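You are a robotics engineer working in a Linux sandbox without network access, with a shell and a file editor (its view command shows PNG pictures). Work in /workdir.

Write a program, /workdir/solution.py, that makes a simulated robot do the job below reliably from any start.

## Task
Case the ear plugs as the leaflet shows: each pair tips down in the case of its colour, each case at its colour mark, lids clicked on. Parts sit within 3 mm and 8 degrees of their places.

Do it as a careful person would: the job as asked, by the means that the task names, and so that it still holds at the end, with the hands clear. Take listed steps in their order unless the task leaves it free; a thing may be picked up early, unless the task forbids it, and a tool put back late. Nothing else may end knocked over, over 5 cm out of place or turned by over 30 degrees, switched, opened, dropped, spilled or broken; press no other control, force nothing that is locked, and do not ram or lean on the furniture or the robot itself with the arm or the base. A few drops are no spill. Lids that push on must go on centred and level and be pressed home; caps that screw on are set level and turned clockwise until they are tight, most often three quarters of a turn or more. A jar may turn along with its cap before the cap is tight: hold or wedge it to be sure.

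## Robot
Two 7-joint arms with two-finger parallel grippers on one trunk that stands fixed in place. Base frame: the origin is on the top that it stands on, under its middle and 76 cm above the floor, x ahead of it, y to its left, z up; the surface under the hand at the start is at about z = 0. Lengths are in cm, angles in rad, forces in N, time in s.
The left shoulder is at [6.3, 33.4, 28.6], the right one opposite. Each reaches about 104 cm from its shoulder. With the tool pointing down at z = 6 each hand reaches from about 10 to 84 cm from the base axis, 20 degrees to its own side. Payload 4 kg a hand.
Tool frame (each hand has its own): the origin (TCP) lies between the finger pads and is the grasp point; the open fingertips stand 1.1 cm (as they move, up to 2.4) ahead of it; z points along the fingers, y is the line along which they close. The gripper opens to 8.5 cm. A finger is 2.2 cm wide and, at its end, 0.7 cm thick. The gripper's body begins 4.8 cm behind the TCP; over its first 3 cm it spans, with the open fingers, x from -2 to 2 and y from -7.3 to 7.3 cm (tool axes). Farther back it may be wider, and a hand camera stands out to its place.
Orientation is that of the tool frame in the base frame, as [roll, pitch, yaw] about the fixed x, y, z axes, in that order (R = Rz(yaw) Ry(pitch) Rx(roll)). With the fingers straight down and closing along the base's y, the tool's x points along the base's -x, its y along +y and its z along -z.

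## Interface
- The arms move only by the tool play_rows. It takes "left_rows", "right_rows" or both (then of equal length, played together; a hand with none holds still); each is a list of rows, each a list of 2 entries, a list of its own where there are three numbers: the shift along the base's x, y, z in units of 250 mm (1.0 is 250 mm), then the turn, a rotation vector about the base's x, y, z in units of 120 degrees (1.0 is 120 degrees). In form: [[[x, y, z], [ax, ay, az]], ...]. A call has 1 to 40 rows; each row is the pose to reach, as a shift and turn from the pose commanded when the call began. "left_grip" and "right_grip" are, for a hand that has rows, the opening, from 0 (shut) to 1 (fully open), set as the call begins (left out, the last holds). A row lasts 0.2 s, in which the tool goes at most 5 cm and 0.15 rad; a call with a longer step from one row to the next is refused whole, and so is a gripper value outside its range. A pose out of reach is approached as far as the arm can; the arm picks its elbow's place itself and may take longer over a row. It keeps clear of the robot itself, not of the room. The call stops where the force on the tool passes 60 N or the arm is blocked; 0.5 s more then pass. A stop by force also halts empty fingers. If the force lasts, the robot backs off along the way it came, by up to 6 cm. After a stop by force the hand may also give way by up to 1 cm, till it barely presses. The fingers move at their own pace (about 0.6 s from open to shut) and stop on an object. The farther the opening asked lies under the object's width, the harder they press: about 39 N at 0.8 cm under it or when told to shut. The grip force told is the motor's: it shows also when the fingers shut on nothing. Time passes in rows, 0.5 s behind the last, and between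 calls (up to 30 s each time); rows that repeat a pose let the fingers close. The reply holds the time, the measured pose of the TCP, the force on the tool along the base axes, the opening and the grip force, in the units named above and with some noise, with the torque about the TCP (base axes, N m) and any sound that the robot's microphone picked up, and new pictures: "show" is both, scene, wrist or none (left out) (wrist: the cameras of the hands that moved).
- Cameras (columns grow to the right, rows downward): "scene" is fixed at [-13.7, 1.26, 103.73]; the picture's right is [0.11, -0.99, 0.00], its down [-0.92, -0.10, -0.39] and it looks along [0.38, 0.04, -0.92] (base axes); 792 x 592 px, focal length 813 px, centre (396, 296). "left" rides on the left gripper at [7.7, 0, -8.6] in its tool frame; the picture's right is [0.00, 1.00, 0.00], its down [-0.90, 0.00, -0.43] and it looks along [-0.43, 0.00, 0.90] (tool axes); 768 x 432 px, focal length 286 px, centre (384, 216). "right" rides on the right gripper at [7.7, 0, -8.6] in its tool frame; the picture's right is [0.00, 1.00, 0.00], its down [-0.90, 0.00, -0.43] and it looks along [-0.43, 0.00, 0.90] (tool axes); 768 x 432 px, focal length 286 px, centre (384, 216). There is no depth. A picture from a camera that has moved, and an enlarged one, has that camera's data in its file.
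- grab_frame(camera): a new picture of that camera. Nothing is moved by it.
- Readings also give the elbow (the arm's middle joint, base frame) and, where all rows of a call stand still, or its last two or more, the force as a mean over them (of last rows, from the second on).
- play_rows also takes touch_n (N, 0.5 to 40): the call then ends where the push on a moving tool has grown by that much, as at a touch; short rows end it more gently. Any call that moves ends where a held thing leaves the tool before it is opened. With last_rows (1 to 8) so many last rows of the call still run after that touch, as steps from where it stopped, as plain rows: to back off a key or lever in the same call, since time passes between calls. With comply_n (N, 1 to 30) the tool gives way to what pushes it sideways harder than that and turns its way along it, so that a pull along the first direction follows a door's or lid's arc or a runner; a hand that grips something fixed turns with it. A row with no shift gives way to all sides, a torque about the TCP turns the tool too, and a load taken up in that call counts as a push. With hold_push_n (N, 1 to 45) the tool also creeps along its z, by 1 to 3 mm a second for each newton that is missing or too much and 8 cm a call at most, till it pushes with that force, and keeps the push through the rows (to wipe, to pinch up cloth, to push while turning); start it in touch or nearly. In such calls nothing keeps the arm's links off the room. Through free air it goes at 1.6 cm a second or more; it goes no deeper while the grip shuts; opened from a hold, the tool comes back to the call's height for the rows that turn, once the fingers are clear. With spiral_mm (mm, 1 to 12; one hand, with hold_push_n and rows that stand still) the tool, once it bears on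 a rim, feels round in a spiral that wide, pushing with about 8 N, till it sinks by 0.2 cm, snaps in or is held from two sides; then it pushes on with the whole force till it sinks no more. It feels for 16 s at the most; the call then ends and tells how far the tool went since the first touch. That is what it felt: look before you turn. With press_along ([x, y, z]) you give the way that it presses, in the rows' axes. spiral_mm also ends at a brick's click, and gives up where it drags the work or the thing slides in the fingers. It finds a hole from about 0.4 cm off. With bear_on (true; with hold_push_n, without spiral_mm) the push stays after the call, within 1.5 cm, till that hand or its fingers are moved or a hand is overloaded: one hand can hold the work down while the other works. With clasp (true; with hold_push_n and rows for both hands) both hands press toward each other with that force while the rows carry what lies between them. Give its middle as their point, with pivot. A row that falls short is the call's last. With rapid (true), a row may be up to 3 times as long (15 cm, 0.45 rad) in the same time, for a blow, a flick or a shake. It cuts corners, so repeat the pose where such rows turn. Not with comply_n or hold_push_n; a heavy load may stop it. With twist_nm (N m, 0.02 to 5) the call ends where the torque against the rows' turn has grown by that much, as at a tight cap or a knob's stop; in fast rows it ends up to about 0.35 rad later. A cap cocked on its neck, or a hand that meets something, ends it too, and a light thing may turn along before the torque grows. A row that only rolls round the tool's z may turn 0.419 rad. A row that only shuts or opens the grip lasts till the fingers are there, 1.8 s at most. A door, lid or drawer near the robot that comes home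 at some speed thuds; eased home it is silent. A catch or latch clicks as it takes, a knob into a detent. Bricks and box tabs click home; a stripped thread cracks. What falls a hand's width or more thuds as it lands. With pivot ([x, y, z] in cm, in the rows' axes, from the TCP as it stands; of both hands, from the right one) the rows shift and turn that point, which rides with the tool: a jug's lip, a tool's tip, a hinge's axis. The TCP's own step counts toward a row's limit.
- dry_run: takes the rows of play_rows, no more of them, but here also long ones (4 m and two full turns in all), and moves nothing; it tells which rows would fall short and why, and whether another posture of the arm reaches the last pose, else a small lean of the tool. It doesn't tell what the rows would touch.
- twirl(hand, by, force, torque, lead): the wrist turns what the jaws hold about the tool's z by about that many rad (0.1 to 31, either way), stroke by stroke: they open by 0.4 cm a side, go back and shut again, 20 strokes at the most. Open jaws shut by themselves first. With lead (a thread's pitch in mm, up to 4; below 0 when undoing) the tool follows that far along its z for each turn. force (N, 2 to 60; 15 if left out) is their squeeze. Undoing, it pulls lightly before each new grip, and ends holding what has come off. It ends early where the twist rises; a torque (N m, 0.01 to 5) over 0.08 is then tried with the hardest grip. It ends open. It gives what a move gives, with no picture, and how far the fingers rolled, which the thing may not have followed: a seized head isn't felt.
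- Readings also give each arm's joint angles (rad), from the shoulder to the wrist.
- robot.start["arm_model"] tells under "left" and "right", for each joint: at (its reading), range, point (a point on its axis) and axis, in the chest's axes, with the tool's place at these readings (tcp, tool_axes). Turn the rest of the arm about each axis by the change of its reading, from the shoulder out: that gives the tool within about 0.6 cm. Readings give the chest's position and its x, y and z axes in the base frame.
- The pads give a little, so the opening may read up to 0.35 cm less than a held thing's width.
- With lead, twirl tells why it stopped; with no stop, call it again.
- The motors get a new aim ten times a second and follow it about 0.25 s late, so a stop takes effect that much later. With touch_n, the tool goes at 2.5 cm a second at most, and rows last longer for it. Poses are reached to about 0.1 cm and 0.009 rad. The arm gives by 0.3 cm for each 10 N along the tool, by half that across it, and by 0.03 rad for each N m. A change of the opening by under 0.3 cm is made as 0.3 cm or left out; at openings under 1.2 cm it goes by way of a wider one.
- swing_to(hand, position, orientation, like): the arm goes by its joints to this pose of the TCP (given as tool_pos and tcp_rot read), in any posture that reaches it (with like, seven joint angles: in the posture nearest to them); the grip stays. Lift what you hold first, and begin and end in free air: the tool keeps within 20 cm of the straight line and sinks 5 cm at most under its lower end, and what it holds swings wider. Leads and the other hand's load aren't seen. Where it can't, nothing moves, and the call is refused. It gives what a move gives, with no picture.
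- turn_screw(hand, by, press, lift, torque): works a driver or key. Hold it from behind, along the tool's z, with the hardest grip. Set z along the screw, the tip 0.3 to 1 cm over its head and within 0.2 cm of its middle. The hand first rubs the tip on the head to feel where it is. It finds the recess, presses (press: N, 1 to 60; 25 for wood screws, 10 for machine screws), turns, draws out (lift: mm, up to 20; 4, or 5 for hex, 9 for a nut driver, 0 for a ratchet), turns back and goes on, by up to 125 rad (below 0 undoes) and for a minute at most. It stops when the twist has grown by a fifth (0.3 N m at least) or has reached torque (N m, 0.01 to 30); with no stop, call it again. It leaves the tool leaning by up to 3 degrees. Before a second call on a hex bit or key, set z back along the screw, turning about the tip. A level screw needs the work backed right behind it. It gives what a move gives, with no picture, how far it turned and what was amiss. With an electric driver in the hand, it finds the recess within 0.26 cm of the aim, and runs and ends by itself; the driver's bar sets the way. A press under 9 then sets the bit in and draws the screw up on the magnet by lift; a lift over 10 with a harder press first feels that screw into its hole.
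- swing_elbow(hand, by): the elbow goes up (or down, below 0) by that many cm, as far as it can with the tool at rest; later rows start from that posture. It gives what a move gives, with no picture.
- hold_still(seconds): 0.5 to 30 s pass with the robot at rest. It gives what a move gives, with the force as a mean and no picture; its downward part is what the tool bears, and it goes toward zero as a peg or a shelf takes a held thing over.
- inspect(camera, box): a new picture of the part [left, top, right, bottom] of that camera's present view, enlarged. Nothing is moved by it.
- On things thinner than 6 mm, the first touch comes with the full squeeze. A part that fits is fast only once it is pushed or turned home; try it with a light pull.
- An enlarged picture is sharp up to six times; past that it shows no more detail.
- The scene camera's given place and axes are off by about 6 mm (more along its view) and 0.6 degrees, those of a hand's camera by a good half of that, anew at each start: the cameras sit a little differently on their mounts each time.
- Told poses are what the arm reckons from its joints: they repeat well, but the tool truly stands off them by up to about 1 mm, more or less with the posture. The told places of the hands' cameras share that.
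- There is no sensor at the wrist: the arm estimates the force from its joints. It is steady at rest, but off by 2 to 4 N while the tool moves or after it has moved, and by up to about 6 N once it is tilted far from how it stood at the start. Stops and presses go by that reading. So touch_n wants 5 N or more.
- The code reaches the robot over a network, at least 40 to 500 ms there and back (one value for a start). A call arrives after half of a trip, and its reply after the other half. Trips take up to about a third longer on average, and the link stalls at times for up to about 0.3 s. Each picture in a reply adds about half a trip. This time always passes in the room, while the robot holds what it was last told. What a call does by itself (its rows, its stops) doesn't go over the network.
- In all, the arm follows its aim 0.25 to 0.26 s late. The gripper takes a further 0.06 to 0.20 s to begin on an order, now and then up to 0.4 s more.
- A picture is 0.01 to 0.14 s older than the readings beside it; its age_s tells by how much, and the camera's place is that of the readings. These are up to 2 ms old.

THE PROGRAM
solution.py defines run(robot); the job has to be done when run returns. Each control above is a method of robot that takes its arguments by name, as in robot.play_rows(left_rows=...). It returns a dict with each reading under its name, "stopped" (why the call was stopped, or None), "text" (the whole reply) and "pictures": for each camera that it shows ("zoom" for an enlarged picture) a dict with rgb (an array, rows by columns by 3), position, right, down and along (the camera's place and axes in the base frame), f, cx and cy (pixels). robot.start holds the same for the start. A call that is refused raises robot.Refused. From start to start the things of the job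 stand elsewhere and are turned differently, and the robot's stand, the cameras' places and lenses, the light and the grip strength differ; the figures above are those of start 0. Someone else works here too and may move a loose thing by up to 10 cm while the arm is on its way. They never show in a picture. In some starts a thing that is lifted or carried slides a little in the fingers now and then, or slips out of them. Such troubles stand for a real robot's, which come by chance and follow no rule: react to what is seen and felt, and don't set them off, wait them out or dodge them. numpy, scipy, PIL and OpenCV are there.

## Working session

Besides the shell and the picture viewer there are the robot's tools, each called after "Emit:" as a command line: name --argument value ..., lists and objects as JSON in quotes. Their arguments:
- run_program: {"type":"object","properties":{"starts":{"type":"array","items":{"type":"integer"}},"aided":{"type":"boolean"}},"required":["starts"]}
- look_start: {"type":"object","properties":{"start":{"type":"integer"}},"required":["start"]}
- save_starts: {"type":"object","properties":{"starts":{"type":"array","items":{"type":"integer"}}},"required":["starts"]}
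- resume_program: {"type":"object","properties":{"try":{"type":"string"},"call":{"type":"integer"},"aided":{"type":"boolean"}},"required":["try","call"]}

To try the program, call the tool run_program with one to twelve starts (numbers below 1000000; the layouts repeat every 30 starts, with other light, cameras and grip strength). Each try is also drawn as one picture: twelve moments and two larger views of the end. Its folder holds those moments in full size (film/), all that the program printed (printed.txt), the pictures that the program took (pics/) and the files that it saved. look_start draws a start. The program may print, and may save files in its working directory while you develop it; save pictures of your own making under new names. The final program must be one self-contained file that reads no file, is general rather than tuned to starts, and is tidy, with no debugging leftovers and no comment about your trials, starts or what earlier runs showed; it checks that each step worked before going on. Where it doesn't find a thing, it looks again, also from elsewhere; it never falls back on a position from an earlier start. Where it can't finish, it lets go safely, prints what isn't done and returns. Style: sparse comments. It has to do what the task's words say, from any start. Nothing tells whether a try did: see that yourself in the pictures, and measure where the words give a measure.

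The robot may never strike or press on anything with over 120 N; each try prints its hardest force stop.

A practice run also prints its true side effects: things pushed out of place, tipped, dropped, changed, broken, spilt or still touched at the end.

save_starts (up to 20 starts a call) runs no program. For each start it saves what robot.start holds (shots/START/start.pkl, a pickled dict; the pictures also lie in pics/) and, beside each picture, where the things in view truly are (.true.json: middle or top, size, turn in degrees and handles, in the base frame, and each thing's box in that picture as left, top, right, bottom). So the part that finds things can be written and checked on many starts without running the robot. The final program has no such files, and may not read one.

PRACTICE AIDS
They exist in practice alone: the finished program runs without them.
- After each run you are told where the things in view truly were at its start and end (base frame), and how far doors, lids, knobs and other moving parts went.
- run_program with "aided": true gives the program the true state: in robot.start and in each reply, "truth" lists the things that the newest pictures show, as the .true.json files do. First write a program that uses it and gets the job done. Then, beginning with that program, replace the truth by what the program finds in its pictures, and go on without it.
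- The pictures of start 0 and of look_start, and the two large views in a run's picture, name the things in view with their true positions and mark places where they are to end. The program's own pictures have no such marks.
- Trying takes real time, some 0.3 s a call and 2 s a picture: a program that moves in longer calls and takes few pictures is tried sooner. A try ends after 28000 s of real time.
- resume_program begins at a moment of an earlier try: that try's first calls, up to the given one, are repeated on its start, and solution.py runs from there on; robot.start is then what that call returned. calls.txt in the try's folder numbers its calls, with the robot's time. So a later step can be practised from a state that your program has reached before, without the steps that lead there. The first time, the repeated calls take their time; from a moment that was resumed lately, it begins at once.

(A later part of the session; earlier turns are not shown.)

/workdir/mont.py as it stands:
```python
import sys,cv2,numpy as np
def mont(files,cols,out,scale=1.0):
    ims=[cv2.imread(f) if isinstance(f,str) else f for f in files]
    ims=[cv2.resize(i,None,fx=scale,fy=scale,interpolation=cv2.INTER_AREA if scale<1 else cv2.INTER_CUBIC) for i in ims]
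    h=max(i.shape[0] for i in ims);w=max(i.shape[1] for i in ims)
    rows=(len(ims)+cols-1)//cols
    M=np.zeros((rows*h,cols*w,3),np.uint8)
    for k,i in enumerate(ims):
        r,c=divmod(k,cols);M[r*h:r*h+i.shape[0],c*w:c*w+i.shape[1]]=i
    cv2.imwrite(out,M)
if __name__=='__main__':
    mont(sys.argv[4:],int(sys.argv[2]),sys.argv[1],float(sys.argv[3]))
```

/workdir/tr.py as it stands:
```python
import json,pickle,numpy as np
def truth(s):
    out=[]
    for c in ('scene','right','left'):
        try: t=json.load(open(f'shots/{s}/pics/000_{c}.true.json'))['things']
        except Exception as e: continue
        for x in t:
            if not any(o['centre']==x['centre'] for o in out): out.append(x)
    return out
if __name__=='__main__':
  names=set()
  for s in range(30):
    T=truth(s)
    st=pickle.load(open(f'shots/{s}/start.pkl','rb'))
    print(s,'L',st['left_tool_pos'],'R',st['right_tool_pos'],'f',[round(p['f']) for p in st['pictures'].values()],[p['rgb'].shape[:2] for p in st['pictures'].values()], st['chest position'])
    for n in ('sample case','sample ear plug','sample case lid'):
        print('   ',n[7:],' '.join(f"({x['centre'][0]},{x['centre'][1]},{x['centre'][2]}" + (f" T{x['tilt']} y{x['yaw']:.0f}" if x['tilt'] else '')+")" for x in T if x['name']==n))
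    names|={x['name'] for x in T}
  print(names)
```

View /workdir/v/a.png

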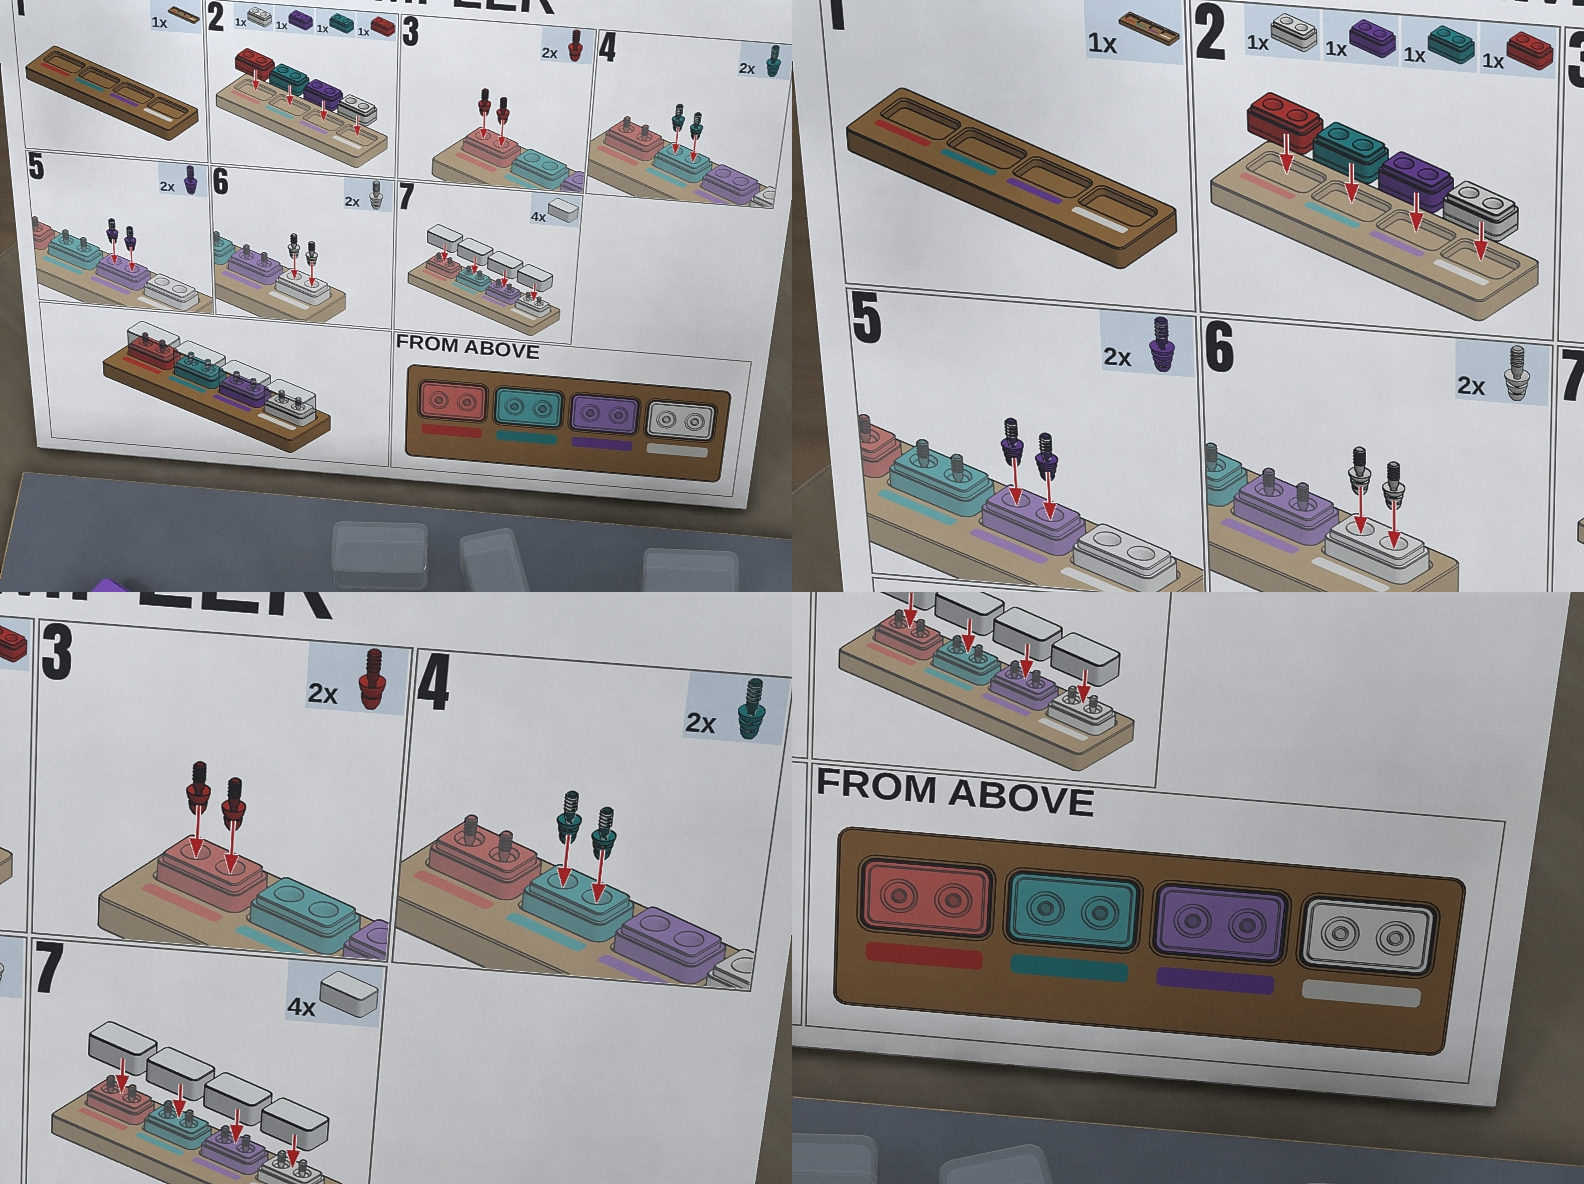

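```bash
cd /workdir/runs/004_start0; python3 ../../mont.py ../../v/a.png 2 1 pics/006_right.png pl_zoom.png pics/008_right.png pl2_zoom.png pics/011_right.png lid_zoom.png pics/016_left.png case_zoom.png
```

```text
(no output)
```

View /workdir/v/a.png

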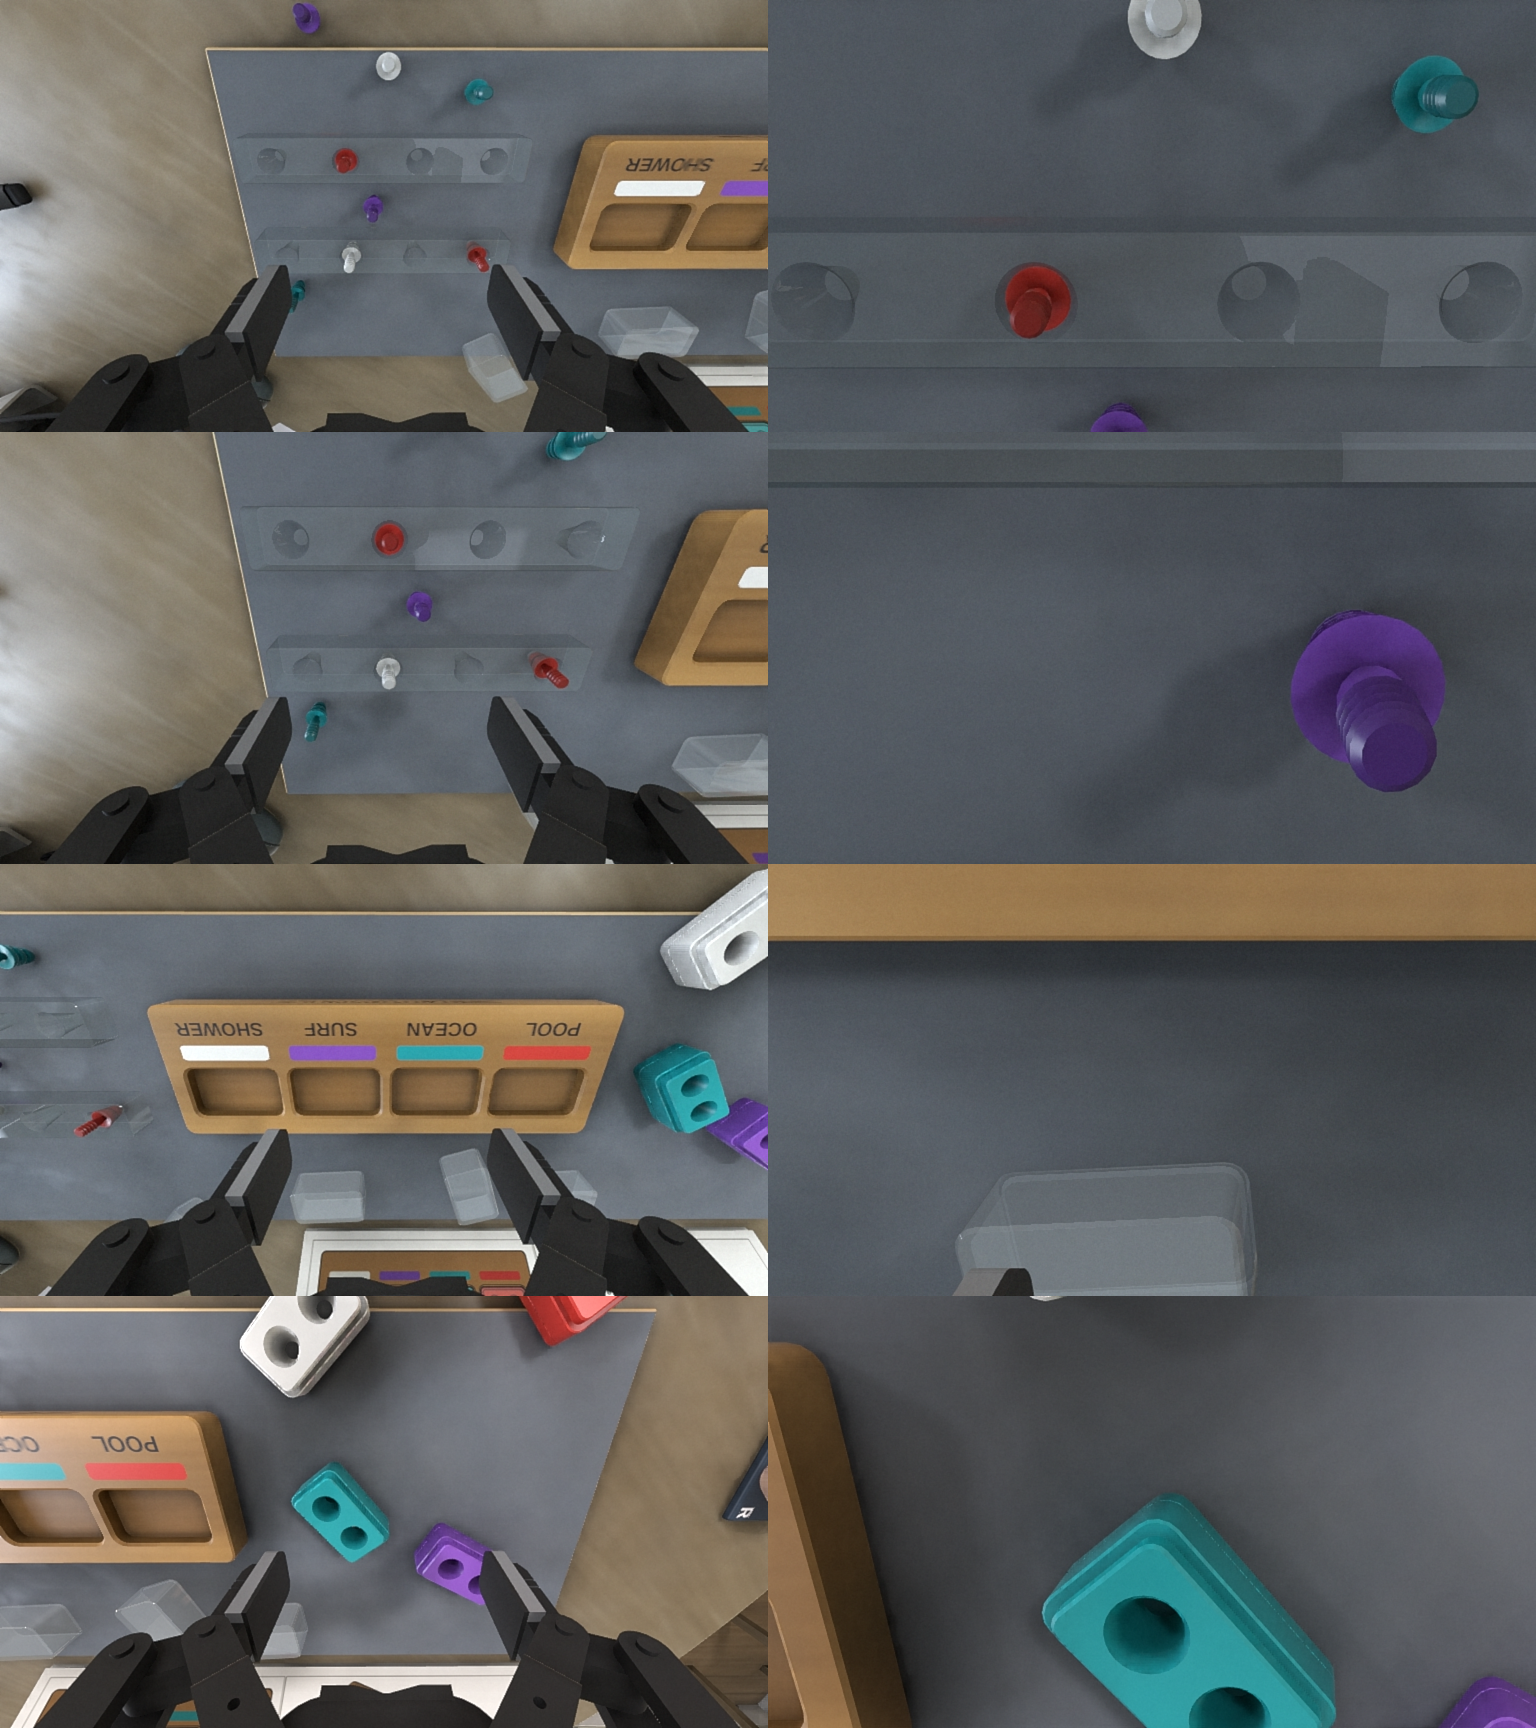

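```bash
cd /workdir
cat > exlib.py <<'E'
import numpy as np, cv2, pickle
from scipy.spatial.transform import Rotation as Ro
D=Ro.from_euler('xyz',[np.pi,0,np.pi])
def ori(yaw,tilt=0,side=0):
    return Ro.from_euler('z',yaw,degrees=True)*D*Ro.from_euler('yx',[tilt,side],degrees=True)
class X:
    def __init__(s,robot):
        s.r=robot; s.last=robot.start; s.log=[]
    def pose(s,h): return np.array(s.last[h+'_tool_pos']),Ro.from_euler('xyz',s.last[h+'_tcp_rot'])
    def rows(s,h,p,R=None,step=4,w=None):
        p0,R0=s.pose(h); R=R0 if R is None else R
        d=np.array(p)-p0
        if w is None: w=(R*R0.inv()).as_rotvec()
        n=int(max(1,np.ceil(np.linalg.norm(d)/step),np.ceil(np.linalg.norm(w)/.13)))
        return [[list(d*(i+1)/n/25),list(w*(i+1)/n/(2*np.pi/3))] for i in range(n)]
    def go(s,h,p,R=None,step=4,grip=None,hold=0,**k):
        rows=s.rows(h,p,R,step); rows+=[rows[-1]]*hold
        if grip is not None: k[h+'_grip']=grip/8.5
        s.last=r=s.r.play_rows(**{h+'_rows':rows},**k)
        print(h,'to',np.round(p,2),'at',r[h+'_tool_pos'],r[h+'_tcp_rot'],'F',r[h+'_contact_force'],'w',r[h+'_grip_width'],r[h+'_grasp_force'],'q',r[h+'_joint angles'],'stop',r['stopped'],[l for l in r['text'].split('\n') if not l.startswith(('left','right','chest','time'))])
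        return r
    def grip(s,h,w):
        return s.go(h,s.pose(h)[0],grip=w,hold=3)
    def dry(s,h,p,R=None):
        return s.r.dry_run(**{h+'_rows':s.rows(h,p,R,6)})
    def pic(s,h,name,box=None,at=None,half=None):
        if at is not None:
            p,R=s.pose(h); c=R.inv().apply(np.array(at)-p)-[7.7,0,-8.6]
            v=np.array([[0,1,0],[-.903,0,-.43],[-.43,0,.903]])@c
            u=np.array([384,216])+285.5*v[:2]/v[2]
            hh=np.array(half); u=np.clip(u,hh,np.array([768,432])-hh)
            box=[int(u[0]-hh[0]),int(u[1]-hh[1]),int(u[0]+hh[0]),int(u[1]+hh[1])]
        r=s.r.grab_frame(camera=h) if box is None else s.r.inspect(camera=h,box=box)
        p=dict(list(r['pictures'].values())[0]); p['name']=name; p['hand']=h; p['box']=box
        p['state']={k:v for k,v in s.last.items() if k not in('pictures','arm_model')}
        p['reply']={k:v for k,v in r.items() if k not in('pictures',)}
        s.log.append(p); return p
    def save(s): pickle.dump(s.log,open('log.pkl','wb'))
E
cat exlib.py - > solution.py <<'E'
def run(robot):
    x=X(robot)
    print(x.dry('left',[8,66,48],ori(0))['text'])
    x.go('left',[35,55,48],ori(0)); x.go('left',[8,66,48],ori(0))
    r=x.dry('right',[15,28,5],ori(-90)); print({k:v for k,v in r.items() if k!='pictures'})
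    r=x.dry('right',[12,30,5],ori(0)); print({k:v for k,v in r.items() if k!='pictures'})
    r=x.dry('right',[15,-30,5],ori(0)); print({k:v for k,v in r.items() if k!='pictures'})
    r=x.dry('right',[30,-20,15],ori(90)); print({k:v for k,v in r.items() if k!='pictures'})
    k=0
    for p,R in [([30,0,14],ori(0)),([33,0,16],ori(0,-20)),([30,-5,12],ori(30)),([30,5,12],ori(-40)),([30,0,16],ori(-90)),([30,-6,14],ori(-90,20)),([28,0,14],ori(-90,0,20)),([26,0,16],ori(-135)),([26,0,18],ori(-180)),([29,-3,9],ori(-90)),([33,0,8],ori(0))]:
        x.go('right',p,R,hold=2); x.pic('right',f'cal{k}'); k+=1
    x.pic('right','z1',at=[30,3,3.1],half=[64,64])
    x.pic('right','z2',at=[30,3,3.1],half=[128,72])
    x.pic('right','z3',at=[30,3,3.1],half=[192,108])
    x.pic('scene','scene')
    x.save()
E
```

```text
(no output)
```

Emit:
run_program --starts '[0]'

```text
start 0: the program ran to its end; ended at 33 s after 33 calls; force stops 0; side effects: none; picture: runs/005_start0/film.png
truly, at the start (base frame, cm): sample case middle [19.0, 29.6, 1.8], turned -142.0 degrees; sample ear plug middle [26.3, -27.4, 2.6], turned -90.0 degrees; sample ear plug middle [32.7, -19.0, 2.6], turned -90.0 degrees; sample case middle [30.8, 19.5, 2.1], turned 38.0 degrees; sample ear plug middle [22.7, -20.3, 2.4], turned -78.0 degrees; sample ear plug middle [36.2, -31.6, 2.4], turned 18.0 degrees; sample case middle [34.5, 26.9, 2.1], turned -121.0 degrees; sample ear plug middle [19.3, -29.1, 1.5], turned 32.0 degrees; sample ear plug middle [29.3, -25.9, 2.4], turned -53.0 degrees; sample case middle [21.5, 18.4, 2.1], turned 134.0 degrees; sample ear plug middle [21.5, -25.0, 2.4], turned -26.0 degrees; sample ear plug middle [32.7, -27.4, 2.6], turned -90.0 degrees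; sample case lid middle [40.3, 13.2, 2.1], turned -86.0 degrees; sample case lid middle [39.3, 6.5, 2.1], turned 19.0 degrees; sample case lid middle [40.3, -4.4, 2.1], turned -87.0 degrees; sample case lid middle [44.4, -15.8, 2.1], turned -146.0 degrees
truly, at the end (base frame, cm): sample case middle [19.0, 29.6, 1.8], turned -142.0 degrees; sample ear plug middle [26.3, -27.4, 2.6], turned -90.0 degrees; sample ear plug middle [32.7, -19.0, 2.6], turned -90.0 degrees; sample case middle [30.8, 19.5, 2.1], turned 38.0 degrees; sample ear plug middle [22.7, -20.3, 2.4], turned -78.0 degrees; sample ear plug middle [36.2, -31.6, 2.4], turned 18.0 degrees; sample case middle [34.5, 26.9, 2.1], turned -121.0 degrees; sample ear plug middle [19.3, -29.1, 1.5], turned 32.0 degrees; sample ear plug middle [29.3, -25.9, 2.4], turned -53.0 degrees; sample case middle [21.5, 18.4, 2.1], turned 134.0 degrees; sample ear plug middle [21.5, -25.0, 2.4], turned -26.0 degrees; sample ear plug middle [32.7, -27.4, 2.6], turned -90.0 degrees; sample case lid middle [40.3, 13.2, 2.1], turned -86.0 degrees; sample case lid middle [39.3, 6.5, 2.1], turned 19.0 degrees; sample case lid middle [40.3, -4.4, 2.1], turned -87.0 degrees; sample case lid middle [44.4, -15.8, 2.1], turned -146.0 degrees
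would meet the other arm; short by 3.1 cm and 0.0 rad; no clear posture reaches the last pose from here)'}
{'stopped': None, 'text': 'right hand would fall short: row 6, 7, 8 (row 6: joint 4 at its end (1 is at the shoulder); short by 2.1 cm and 0.0 rad; no clear posture reaches the last pose from here; it does with the tool turned by [-0.367, 0.367, 0.0] rad about the base axes)', 'right hand would fall short': 'row 6, 7, 8 (row 6: joint 4 at its end (1 is at the shoulder); short by 2.1 cm and 0.0 rad; no clear posture reaches the last pose from here; it does with the tool turned by [-0.367, 0.367, 0.0] rad about the base axes)'}
{'stopped': None, 'text': 'every row is in reach', 'every row is in reach': ''}
right to [30  0 14] at [30.03, 0.01, 13.94] [3.141, 0.0, 3.14] F [1.0, -0.2, 2.0] w 8.51 0.0 q [0.843, 0.45, -0.131, 1.885, 0.077, 0.812, 2.128] stop None []
right to [33  0 16] at [33.02, -0.02, 16.05] [-3.138, 0.345, -3.135] F [0.5, -0.3, 0.7] w 8.51 0.1 q [1.183, 0.367, 0.105, 2.009, 0.45, 0.653, 1.714] stop None []
right to [30 -5 12] at [29.98, -4.98, 12.07] [3.134, 0.001, -2.621] F [1.2, -1.8, -1.0] w 8.51 0.0 q [0.574, 0.442, -0.372, 2.032, 0.232, 0.705, 2.571] stop None []
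right to [30  5 12] at [30.04, 4.98, 11.96] [-3.133, -0.002, 2.445] F [1.0, -0.9, -0.6] w 8.51 0.0 q [0.981, 0.557, -0.031, 1.765, 0.017, 0.829, 1.426] stop None []
right to [30  0 16] at [29.95, 0.0, 15.99] [-3.14, 0.007, 1.569] F [0.6, 0.2, 1.3] w 8.51 0.1 q [1.108, 0.414, 0.225, 1.861, -0.112, 0.885, 0.738] stop None []
right to [30 -6 14] at [30.04, -5.99, 14.0] [3.138, -0.349, 1.572] F [1.2, 0.0, -0.9] w 8.51 0.1 q [0.457, 0.283, -0.169, 2.267, -0.562, 0.45, 1.449] stop None []
right to [28  0 14] at [27.97, -0.03, 13.95] [-2.793, -0.005, 1.566] F [0.4, 1.3, -0.1] w 8.51 0.3 q [0.787, 0.571, 0.003, 1.73, -0.281, 1.105, 0.941] stop None []
right to [26  0 16] at [26.0, 0.07, 16.07] [-3.14, 0.0, 0.787] F [2.0, 0.9, -0.8] w 8.51 0.1 q [1.225, 0.368, 0.265, 1.936, -0.127, 0.852, -0.103] stop None []
right to [26  0 18] at [26.01, -0.0, 17.98] [3.141, 0.0, 0.003] F [0.9, 0.4, -0.1] w 8.51 0.0 q [1.388, 0.351, 0.48, 1.915, -0.201, 0.923, -0.81] stop None []
right to [29 -3  9] at [28.98, -3.02, 8.99] [-3.14, 0.002, 1.567] F [0.5, 0.2, -1.1] w 8.51 0.1 q [0.942, 0.49, 0.038, 2.042, -0.031, 0.613, 0.684] stop None []
right to [33  0  8] at [32.99, -0.05, 7.96] [3.14, 0.005, -3.138] F [1.0, -0.4, -1.3] w 8.51 0.0 q [0.614, 0.625, -0.391, 1.887, 0.361, 0.693, 1.925] stop None []
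```

```bash
cd /workdir/runs/005_start0; head -6 printed.txt | cut -c1-420; python3 - <<'E'
import pickle,cv2,sys
sys.path.insert(0,'/workdir')
from mont import mont
L=pickle.load(open('log.pkl','rb'))
for p in L[-5:]: print(p['name'],p['rgb'].shape,p['box'],p['f'],p['cx'],p['cy'],p['position'],p['right'])
print(L[0]['reply'].keys())
mont([p['rgb'][...,::-1] for p in L[:9]],3,'/workdir/v/a.png',0.65)
E
```

```text
every row is in reach
left to [35 55 48] at [34.95, 54.98, 47.98] [3.14, 0.003, 3.14] F [-1.5, 1.5, 1.8] w 8.51 0.0 q [0.264, 0.248, 1.295, 1.173, -0.253, 1.887, -2.197] stop None []
left to [ 8 66 48] at [7.96, 66.03, 48.01] [-3.14, 0.004, 3.14] F [0.3, 2.4, 1.7] w 8.51 0.0 q [-0.326, 0.145, 1.449, 1.262, -0.152, 1.861, -1.412] stop None []
{'stopped': None, 'text': "right hand would fall short: row 13 (row 13: the arm would meet the robot's body; short by 3.0 cm and 0.105 rad; no clear posture reaches the last pose from here; it does with the tool turned by [0.0, 0.524, 0.0] rad about the base axes)", 'right hand would fall short': "row 13 (row 13: the arm would meet the robot's body; short by 3.0 cm and 0.105 rad; no clear posture reaches the last pos
{'stopped': None, 'text': 'right hand would fall short: row 7, 8 (row 7: the arm would meet the other arm; short by 3.1 cm and 0.0 rad; no clear posture reaches the last pose from here)', 'right hand would fall short': 'row 7, 8 (row 7: the arm would meet the other arm; short by 3.1 cm and 0.0 rad; no clear posture reaches the last pose from here)'}
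{'stopped': None, 'text': 'right hand would fall short: row 6, 7, 8 (row 6: joint 4 at its end (1 is at the shoulder); short by 2.1 cm and 0.0 rad; no clear posture reaches the last pose from here; it does with the tool turned by [-0.367, 0.367, 0.0] rad about the base axes)', 'right hand would fall short': 'row 6, 7, 8 (row 6: joint 4 at its end (1 is at the shoulder); short by 2.1 cm and 0.0 rad; no clear posture r
cal10 (432, 768, 3) None 285.5 384.0 216.0 [25.3  -0.08 16.58] [-0.0026  1.      0.0016]
z1 (432, 768, 3) [381, 120, 509, 248] 963.6 178.1 324.0 [25.3  -0.08 16.59] [-0.0024  1.      0.0016]
z2 (432, 768, 3) [317, 112, 573, 256] 856.6 201.0 312.0 [25.3  -0.08 16.59] [-0.0023  1.      0.0017]
z3 (432, 768, 3) [253, 76, 637, 292] 571.0 262.0 280.0 [25.3  -0.08 16.59] [-0.0022  1.      0.0017]
scene (592, 792, 3) None 813.3 396.0 296.0 [-13.7    1.26 103.73] [ 0.1106 -0.9939  0.    ]
dict_keys(['stopped', 'text', 'taken'])
```

View /workdir/v/a.png

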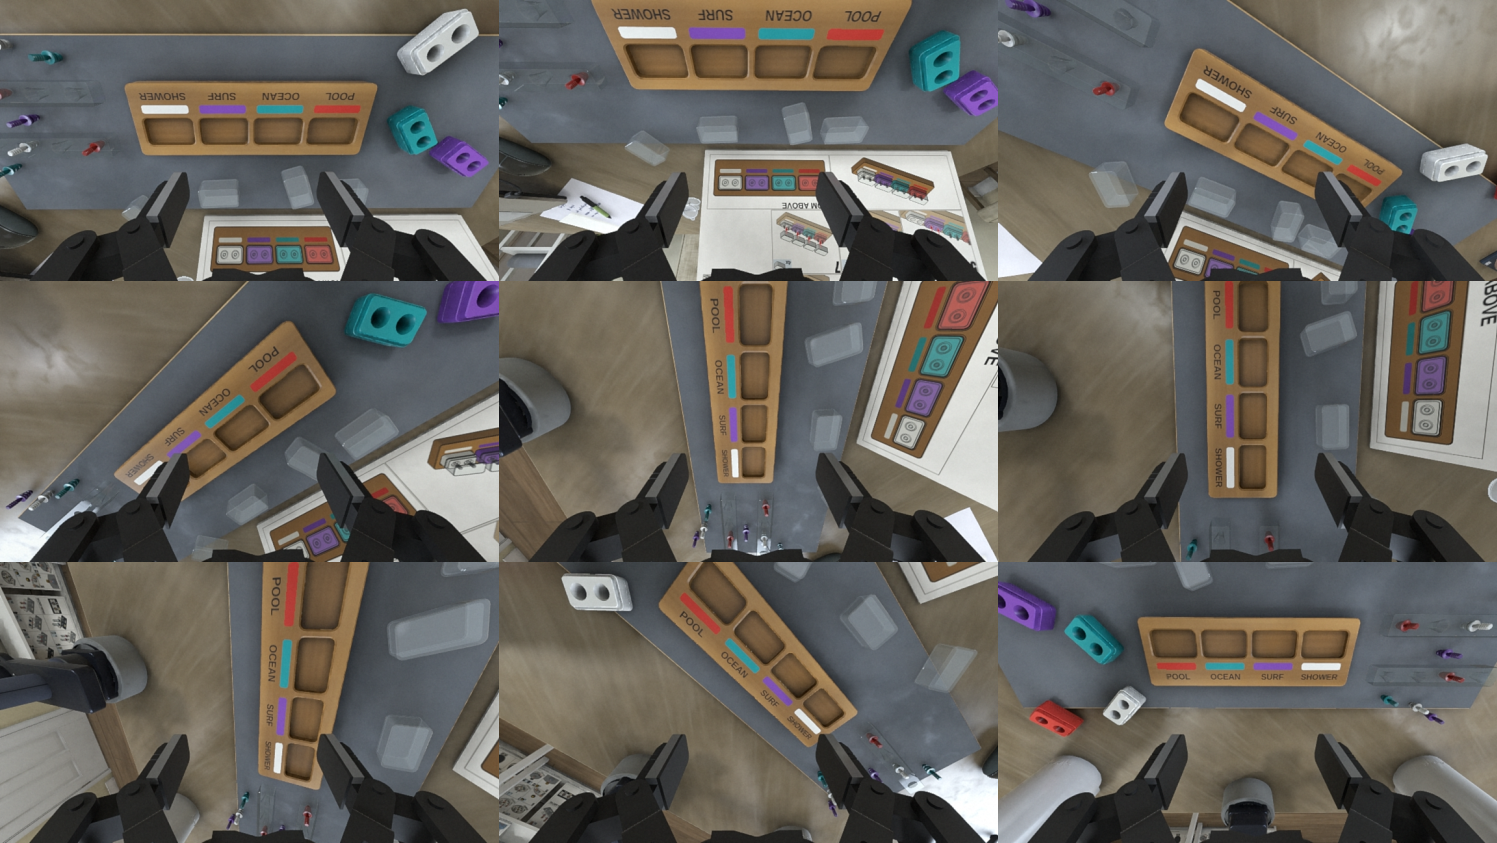

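View /workdir/runs/005_start0/film.png

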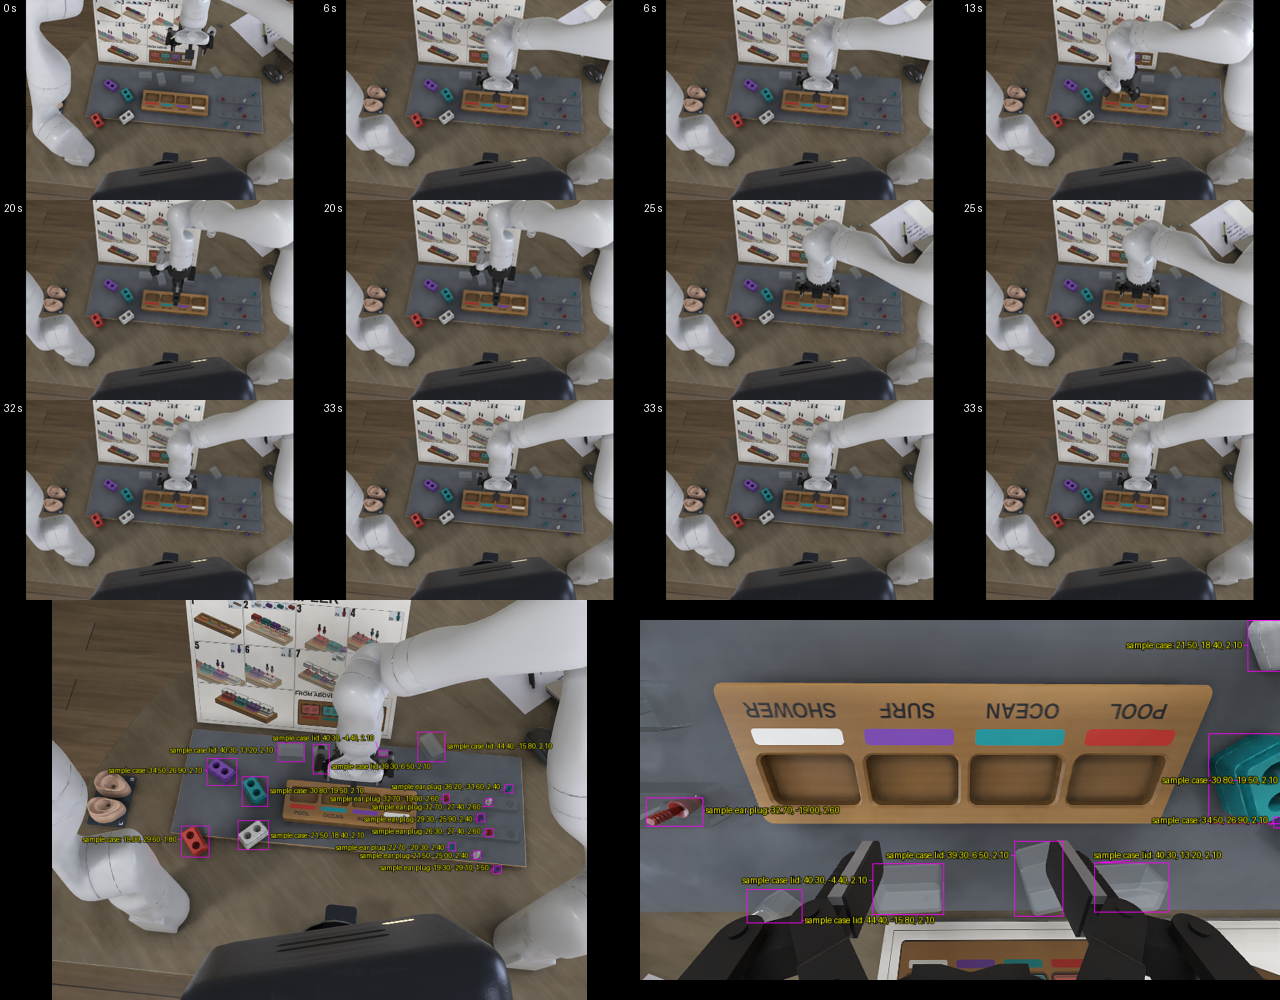

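```bash
cd /workdir; cat > dev.py <<'E'
import numpy as np, cv2, pickle
from mont import mont
def cam(p): return np.array([p['right'],p['down'],p['along']],float),np.array(p['position'],float)
def proj(p,X):
    R,c=cam(p); v=(np.asarray(X)-c)@R.T
    return v[...,:2]/v[...,2:]*p['f']+[p['cx']-.5,p['cy']-.5]
def ortho(p,x0,x1,y0,y1,z,s):
    xs=np.arange(x1,x0,-1/s); ys=np.arange(y1,y0,-1/s)
    G=np.stack(np.broadcast_arrays(xs[:,None],ys[None,:],z),-1)
    u=proj(p,G).astype(np.float32)
    return cv2.remap(p['rgb'],u[...,0],u[...,1],cv2.INTER_CUBIC)
E
python3 - <<'E'
from dev import *
L=pickle.load(open('runs/005_start0/log.pkl','rb'))
ims=[ortho(L[i],24,35,-14,14,3.1,40)[...,::-1].copy() for i in (10,8,13)]
for im in ims:
    for k in range(0,29): cv2.line(im,(k*40,0),(k*40,8),(0,255,255))
    for k in range(0,12): cv2.line(im,(0,k*40),(8,k*40),(0,255,255))
mont(ims,1,'v/a.png')
E
```

```text
(no output)
```

View /workdir/v/a.png

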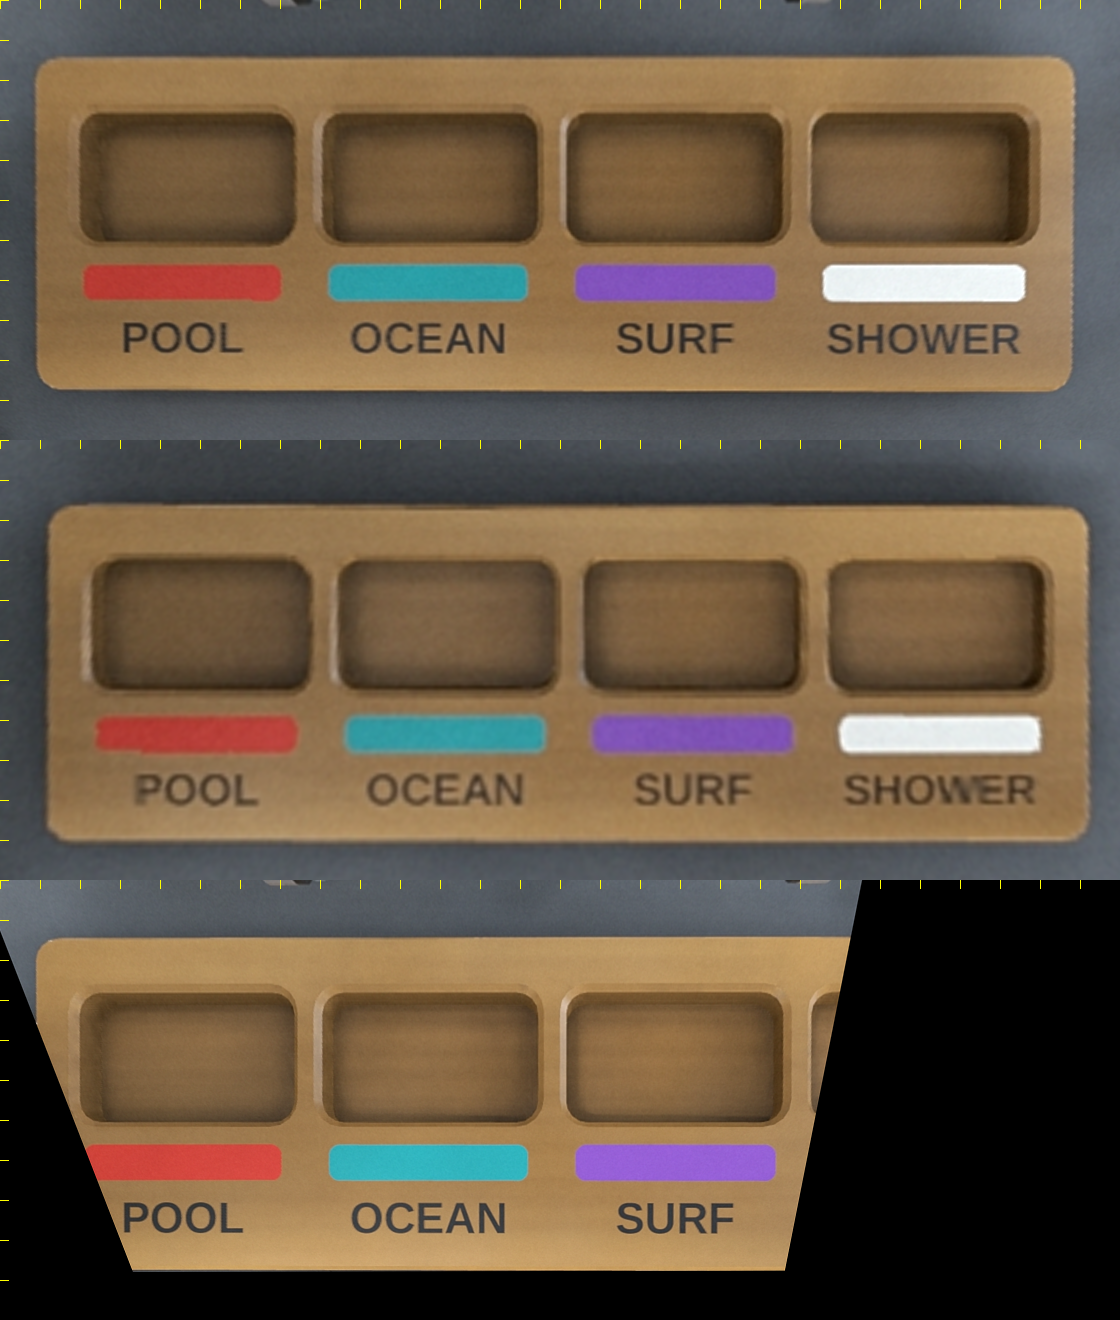

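```bash
cd /workdir; cat > cal1.py <<'E'
from dev import *
from scipy.spatial.transform import Rotation as Ro
from scipy.optimize import least_squares
from scipy.ndimage import map_coordinates
import sys
L=pickle.load(open(sys.argv[1],'rb'))
V=[p for p in L if p['name'].startswith('cal')]
def rrect(a,b,r,n=(14,6)):
    P=[];T=[]
    for s in(1,-1):
        for t in np.linspace(-1,1,n[0]): P.append([t*(a-r-.05),s*b]);T.append([1,0])
        for t in np.linspace(-1,1,n[1]): P.append([s*a,t*(b-r-.02)]);T.append([0,1])
    return np.array(P),np.array(T,float)
names='x y z yaw dr dr dr dt dt dt pitch mw mh mx W H f k1'.split()
p0=np.array([29.3,0,3.1,0, 0,0,0,0,0,0, 6.2,2.5,.45,-1.5,13.1,4.2,0,0])
def model(p):
    Ps=[];Ts=[]
    for k in range(4):
        P,T=rrect(p[11],p[12],.2,(14,3)); Ps.append(P+[(k-1.5)*p[10],p[13]]);Ts.append(T)
    P,T=rrect(p[14],p[15],.6,(40,14)); Ps.append(P);Ts.append(T)
    P=np.vstack(Ps)[:,::-1];T=np.vstack(Ts)[:,::-1]
    c,s=np.cos(p[3]),np.sin(p[3]);M=np.array([[c,s],[-s,c]])
    return np.c_[P@M+p[:2],np.full(len(P),p[2])],np.c_[T@M,np.zeros(len(P))]
def pr(v,p,X):
    R,c=cam(v); q=((X-c)@R.T-p[7:10])@Ro.from_rotvec(p[4:7]).as_matrix()
    u=q[:,:2]/q[:,2:]; u=u*(1+p[16]+p[17]*(u**2).sum(1,keepdims=True))
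    return u*v['f']+[v['cx']-.5,v['cy']-.5]
def match(v,p,rad):
    P,T=model(p);u=pr(v,p,P);t=pr(v,p,P+.01*T)-u;t/=np.linalg.norm(t,axis=1,keepdims=True);n=t[:,::-1]*[1,-1]
    s=np.arange(-rad-1,rad+1.01,.25)
    G=(u[:,None]+s[None,:,None]*n[:,None]).astype(np.float32)
    im=cv2.GaussianBlur(v['rgb'].astype(np.float32),(0,0),.8)
    I=np.stack([map_coordinates(im[...,c],[G[...,1],G[...,0]],order=1) for c in range(3)],-1)
    g=np.linalg.norm(I[:,4:]-I[:,:-4],axis=2); ss=s[2:-2]
    g=cv2.GaussianBlur(g,(9,1),1.5)
    k=g[:,1:-1].argmax(1)+1;i=np.arange(len(k))
    a,b,c=g[i,k-1],g[i,k],g[i,k+1]
    d=ss[k]+.25*np.clip(.5*(a-c)/(a-2*b+c-1e-9),-1,1)
    ok=(b>8)&(u[:,0]>8)&(u[:,0]<760)&(u[:,1]>8)&(u[:,1]<424)&(I.max(2).min(1)>60)&~((u[:,1]>255)&(abs(abs(u[:,0]-384)-160)<70))
    cpos=cam(v)[1]
    out=np.arange(len(P))>=136
    side=np.where(abs(T[:,1])>.7,(P[:,0]-p[0])*(cpos[0]-P[:,0]),(P[:,1]-p[1])*(cpos[1]-P[:,1]))
    ok&=~(out&(side>0))
    return ok,n,u+d[:,None]*n
for free in ([0,1,2,3,4,5,6,7,8,9,13],list(range(16)),list(range(18))):
  p=p0.copy() if len(free)<12 else p
  for rad in (6,4,2,1.5,1.5):
    M=[match(v,p,rad) for v in V]
    def res(z):
        q=p.copy();q[free]=z;P,_=model(q)
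        return np.concatenate([((pr(v,q,P)-m[2])*m[1]).sum(1)[m[0]] for v,m in zip(V,M)])
    o=least_squares(res,p[free],loss='cauchy',f_scale=rad/4);p[free]=o.x
  print({n+str(i):round(float(x),4) for i,(n,x) in enumerate(zip(names,p))},'med',np.median(abs(o.fun)),len(o.fun))
  P,_=model(p)
  print([round(float(np.median(abs(((pr(v,p,P)-m[2])*m[1]).sum(1)[m[0]]))),2) for v,m in zip(V,M)])
E
python3 cal1.py runs/005_start0/log.pkl
```

```text
{'x0': 29.3196, 'y1': -0.0196, 'z2': 3.1339, 'yaw3': 0.001, 'dr4': 0.0069, 'dr5': 0.0067, 'dr6': 0.0, 'dt7': -0.3295, 'dt8': 0.0465, 'dt9': -0.1861, 'pitch10': 6.2, 'mw11': 2.5, 'mh12': 0.45, 'mx13': -1.4836, 'W14': 13.1, 'H15': 4.2, 'f16': 0.0, 'k117': 0.0} med 0.22697889501908286 2023
[0.23, 0.27, 0.21, 0.2, 0.22, 0.21, 0.24, 0.24, 0.21, 0.23, 0.24]
{'x0': 29.3142, 'y1': -0.0222, 'z2': 3.2023, 'yaw3': 0.0014, 'dr4': 0.0078, 'dr5': 0.0069, 'dr6': -0.0001, 'dt7': -0.3346, 'dt8': 0.0711, 'dt9': -0.1568, 'pitch10': 6.1999, 'mw11': 2.5011, 'mh12': 0.4562, 'mx13': -1.4756, 'W14': 13.0129, 'H15': 4.1614, 'f16': 0.0, 'k117': 0.0} med 0.1562535004311434 2027
[0.17, 0.14, 0.13, 0.15, 0.17, 0.16, 0.16, 0.16, 0.14, 0.15, 0.16]
{'x0': 29.3145, 'y1': -0.0223, 'z2': 3.2001, 'yaw3': 0.0014, 'dr4': 0.0078, 'dr5': 0.0069, 'dr6': -0.0001, 'dt7': -0.3343, 'dt8': 0.0706, 'dt9': -0.1409, 'pitch10': 6.2005, 'mw11': 2.5013, 'mh12': 0.4563, 'mx13': -1.4754, 'W14': 13.0146, 'H15': 4.162, 'f16': -0.0009, 'k117': -0.0001} med 0.15655487620182534 2028
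[0.17, 0.14, 0.13, 0.15, 0.17, 0.16, 0.17, 0.16, 0.14, 0.14, 0.17]
```

```bash
cd /workdir
sed -i 's/^        print(h,.to.,/        s.pr(h,"to",/' exlib.py
cat >> exlib.py <<'E'
    def pr(s,*a): print(*a,file=open('out.txt','a'))
    def aim(s,h,at,yaw,elev,dist,off=0):
        R=ori(yaw,25.5-(90-elev)+off)
        d=Ro.from_euler('z',yaw,degrees=True).apply([np.cos(np.radians(elev)),0,-np.sin(np.radians(elev))])
        return s.go(h,np.array(at)-d*dist-R.apply([7.7,0,-8.6]),R,hold=2)
E
cat exlib.py - > solution.py <<'E'
def run(robot):
    x=X(robot)
    x.go('left',[35,55,48],ori(0)); x.go('left',[8,66,48],ori(0))
    h='right'
    def shot(n,at,yaw,el,d,half,off=0):
        x.aim(h,at,yaw,el,d,off); x.pic(h,n,at=at,half=half)
    c=[30.8,19.5,2.1]
    x.go(h,[32,19,18],ori(0))
    shot('c0',c,0,88,17,[75,42],10); shot('c1',c,-52,40,19,[64,36],10); shot('c2',c,-142,30,19,[64,36],10)
    x.go(h,[32,0,18],ori(0))
    c=[40.3,-4.4,2.1]
    shot('l0',c,0,85,17,[75,42],10); shot('l1',c,0,40,19,[64,36],10); shot('l2',c,-60,35,19,[64,36],10)
    x.go(h,[28,-10,18],ori(-90))
    c=[22.7,-20.3,2.4]
    shot('p0',c,-90,60,17,[64,36],10); shot('p1',c,-90,30,18,[64,36],10)
    c=[26.3,-27.4,2.6]
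    shot('p2',c,-90,30,18,[64,36],10)
    x.go(h,[28,-10,18],ori(-90))
    shot('s0',[30.5,-3.1,3.1],-90,40,17,[64,36],10)
    x.save()
E
```

```text
(no output)
```

Emit:
run_program --starts '[0]'

```text
start 0: the program ran to its end; ended at 38 s after 26 calls; force stops 0; side effects: none; picture: runs/006_start0/film.png
truly, at the start (base frame, cm): sample case middle [19.0, 29.6, 1.8], turned -142.0 degrees; sample ear plug middle [26.3, -27.4, 2.6], turned -90.0 degrees; sample ear plug middle [32.7, -19.0, 2.6], turned -90.0 degrees; sample case middle [30.8, 19.5, 2.1], turned 38.0 degrees; sample ear plug middle [22.7, -20.3, 2.4], turned -78.0 degrees; sample ear plug middle [36.2, -31.6, 2.4], turned 18.0 degrees; sample case middle [34.5, 26.9, 2.1], turned -121.0 degrees; sample ear plug middle [19.3, -29.1, 1.5], turned 32.0 degrees; sample ear plug middle [29.3, -25.9, 2.4], turned -53.0 degrees; sample case middle [21.5, 18.4, 2.1], turned 134.0 degrees; sample ear plug middle [21.5, -25.0, 2.4], turned -26.0 degrees; sample ear plug middle [32.7, -27.4, 2.6], turned -90.0 degrees; sample case lid middle [40.3, 13.2, 2.1], turned -86.0 degrees; sample case lid middle [39.3, 6.5, 2.1], turned 19.0 degrees; sample case lid middle [40.3, -4.4, 2.1], turned -87.0 degrees; sample case lid middle [44.4, -15.8, 2.1], turned -146.0 degrees
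truly, at the end (base frame, cm): sample case middle [19.0, 29.6, 1.8], turned -142.0 degrees; sample ear plug middle [26.3, -27.4, 2.6], turned -90.0 degrees; sample ear plug middle [32.7, -19.0, 2.6], turned -90.0 degrees; sample case middle [30.8, 19.5, 2.1], turned 38.0 degrees; sample ear plug middle [22.7, -20.3, 2.4], turned -78.0 degrees; sample ear plug middle [36.2, -31.6, 2.4], turned 18.0 degrees; sample case middle [34.5, 26.9, 2.1], turned -121.0 degrees; sample ear plug middle [19.3, -29.1, 1.5], turned 32.0 degrees; sample ear plug middle [29.3, -25.9, 2.4], turned -53.0 degrees; sample case middle [21.5, 18.4, 2.1], turned 134.0 degrees; sample ear plug middle [21.5, -25.0, 2.4], turned -26.0 degrees; sample ear plug middle [32.7, -27.4, 2.6], turned -90.0 degrees; sample case lid middle [40.3, 13.2, 2.1], turned -86.0 degrees; sample case lid middle [39.3, 6.5, 2.1], turned 19.0 degrees; sample case lid middle [40.3, -4.4, 2.1], turned -87.0 degrees; sample case lid middle [44.4, -15.8, 2.1], turned -146.0 degrees
```

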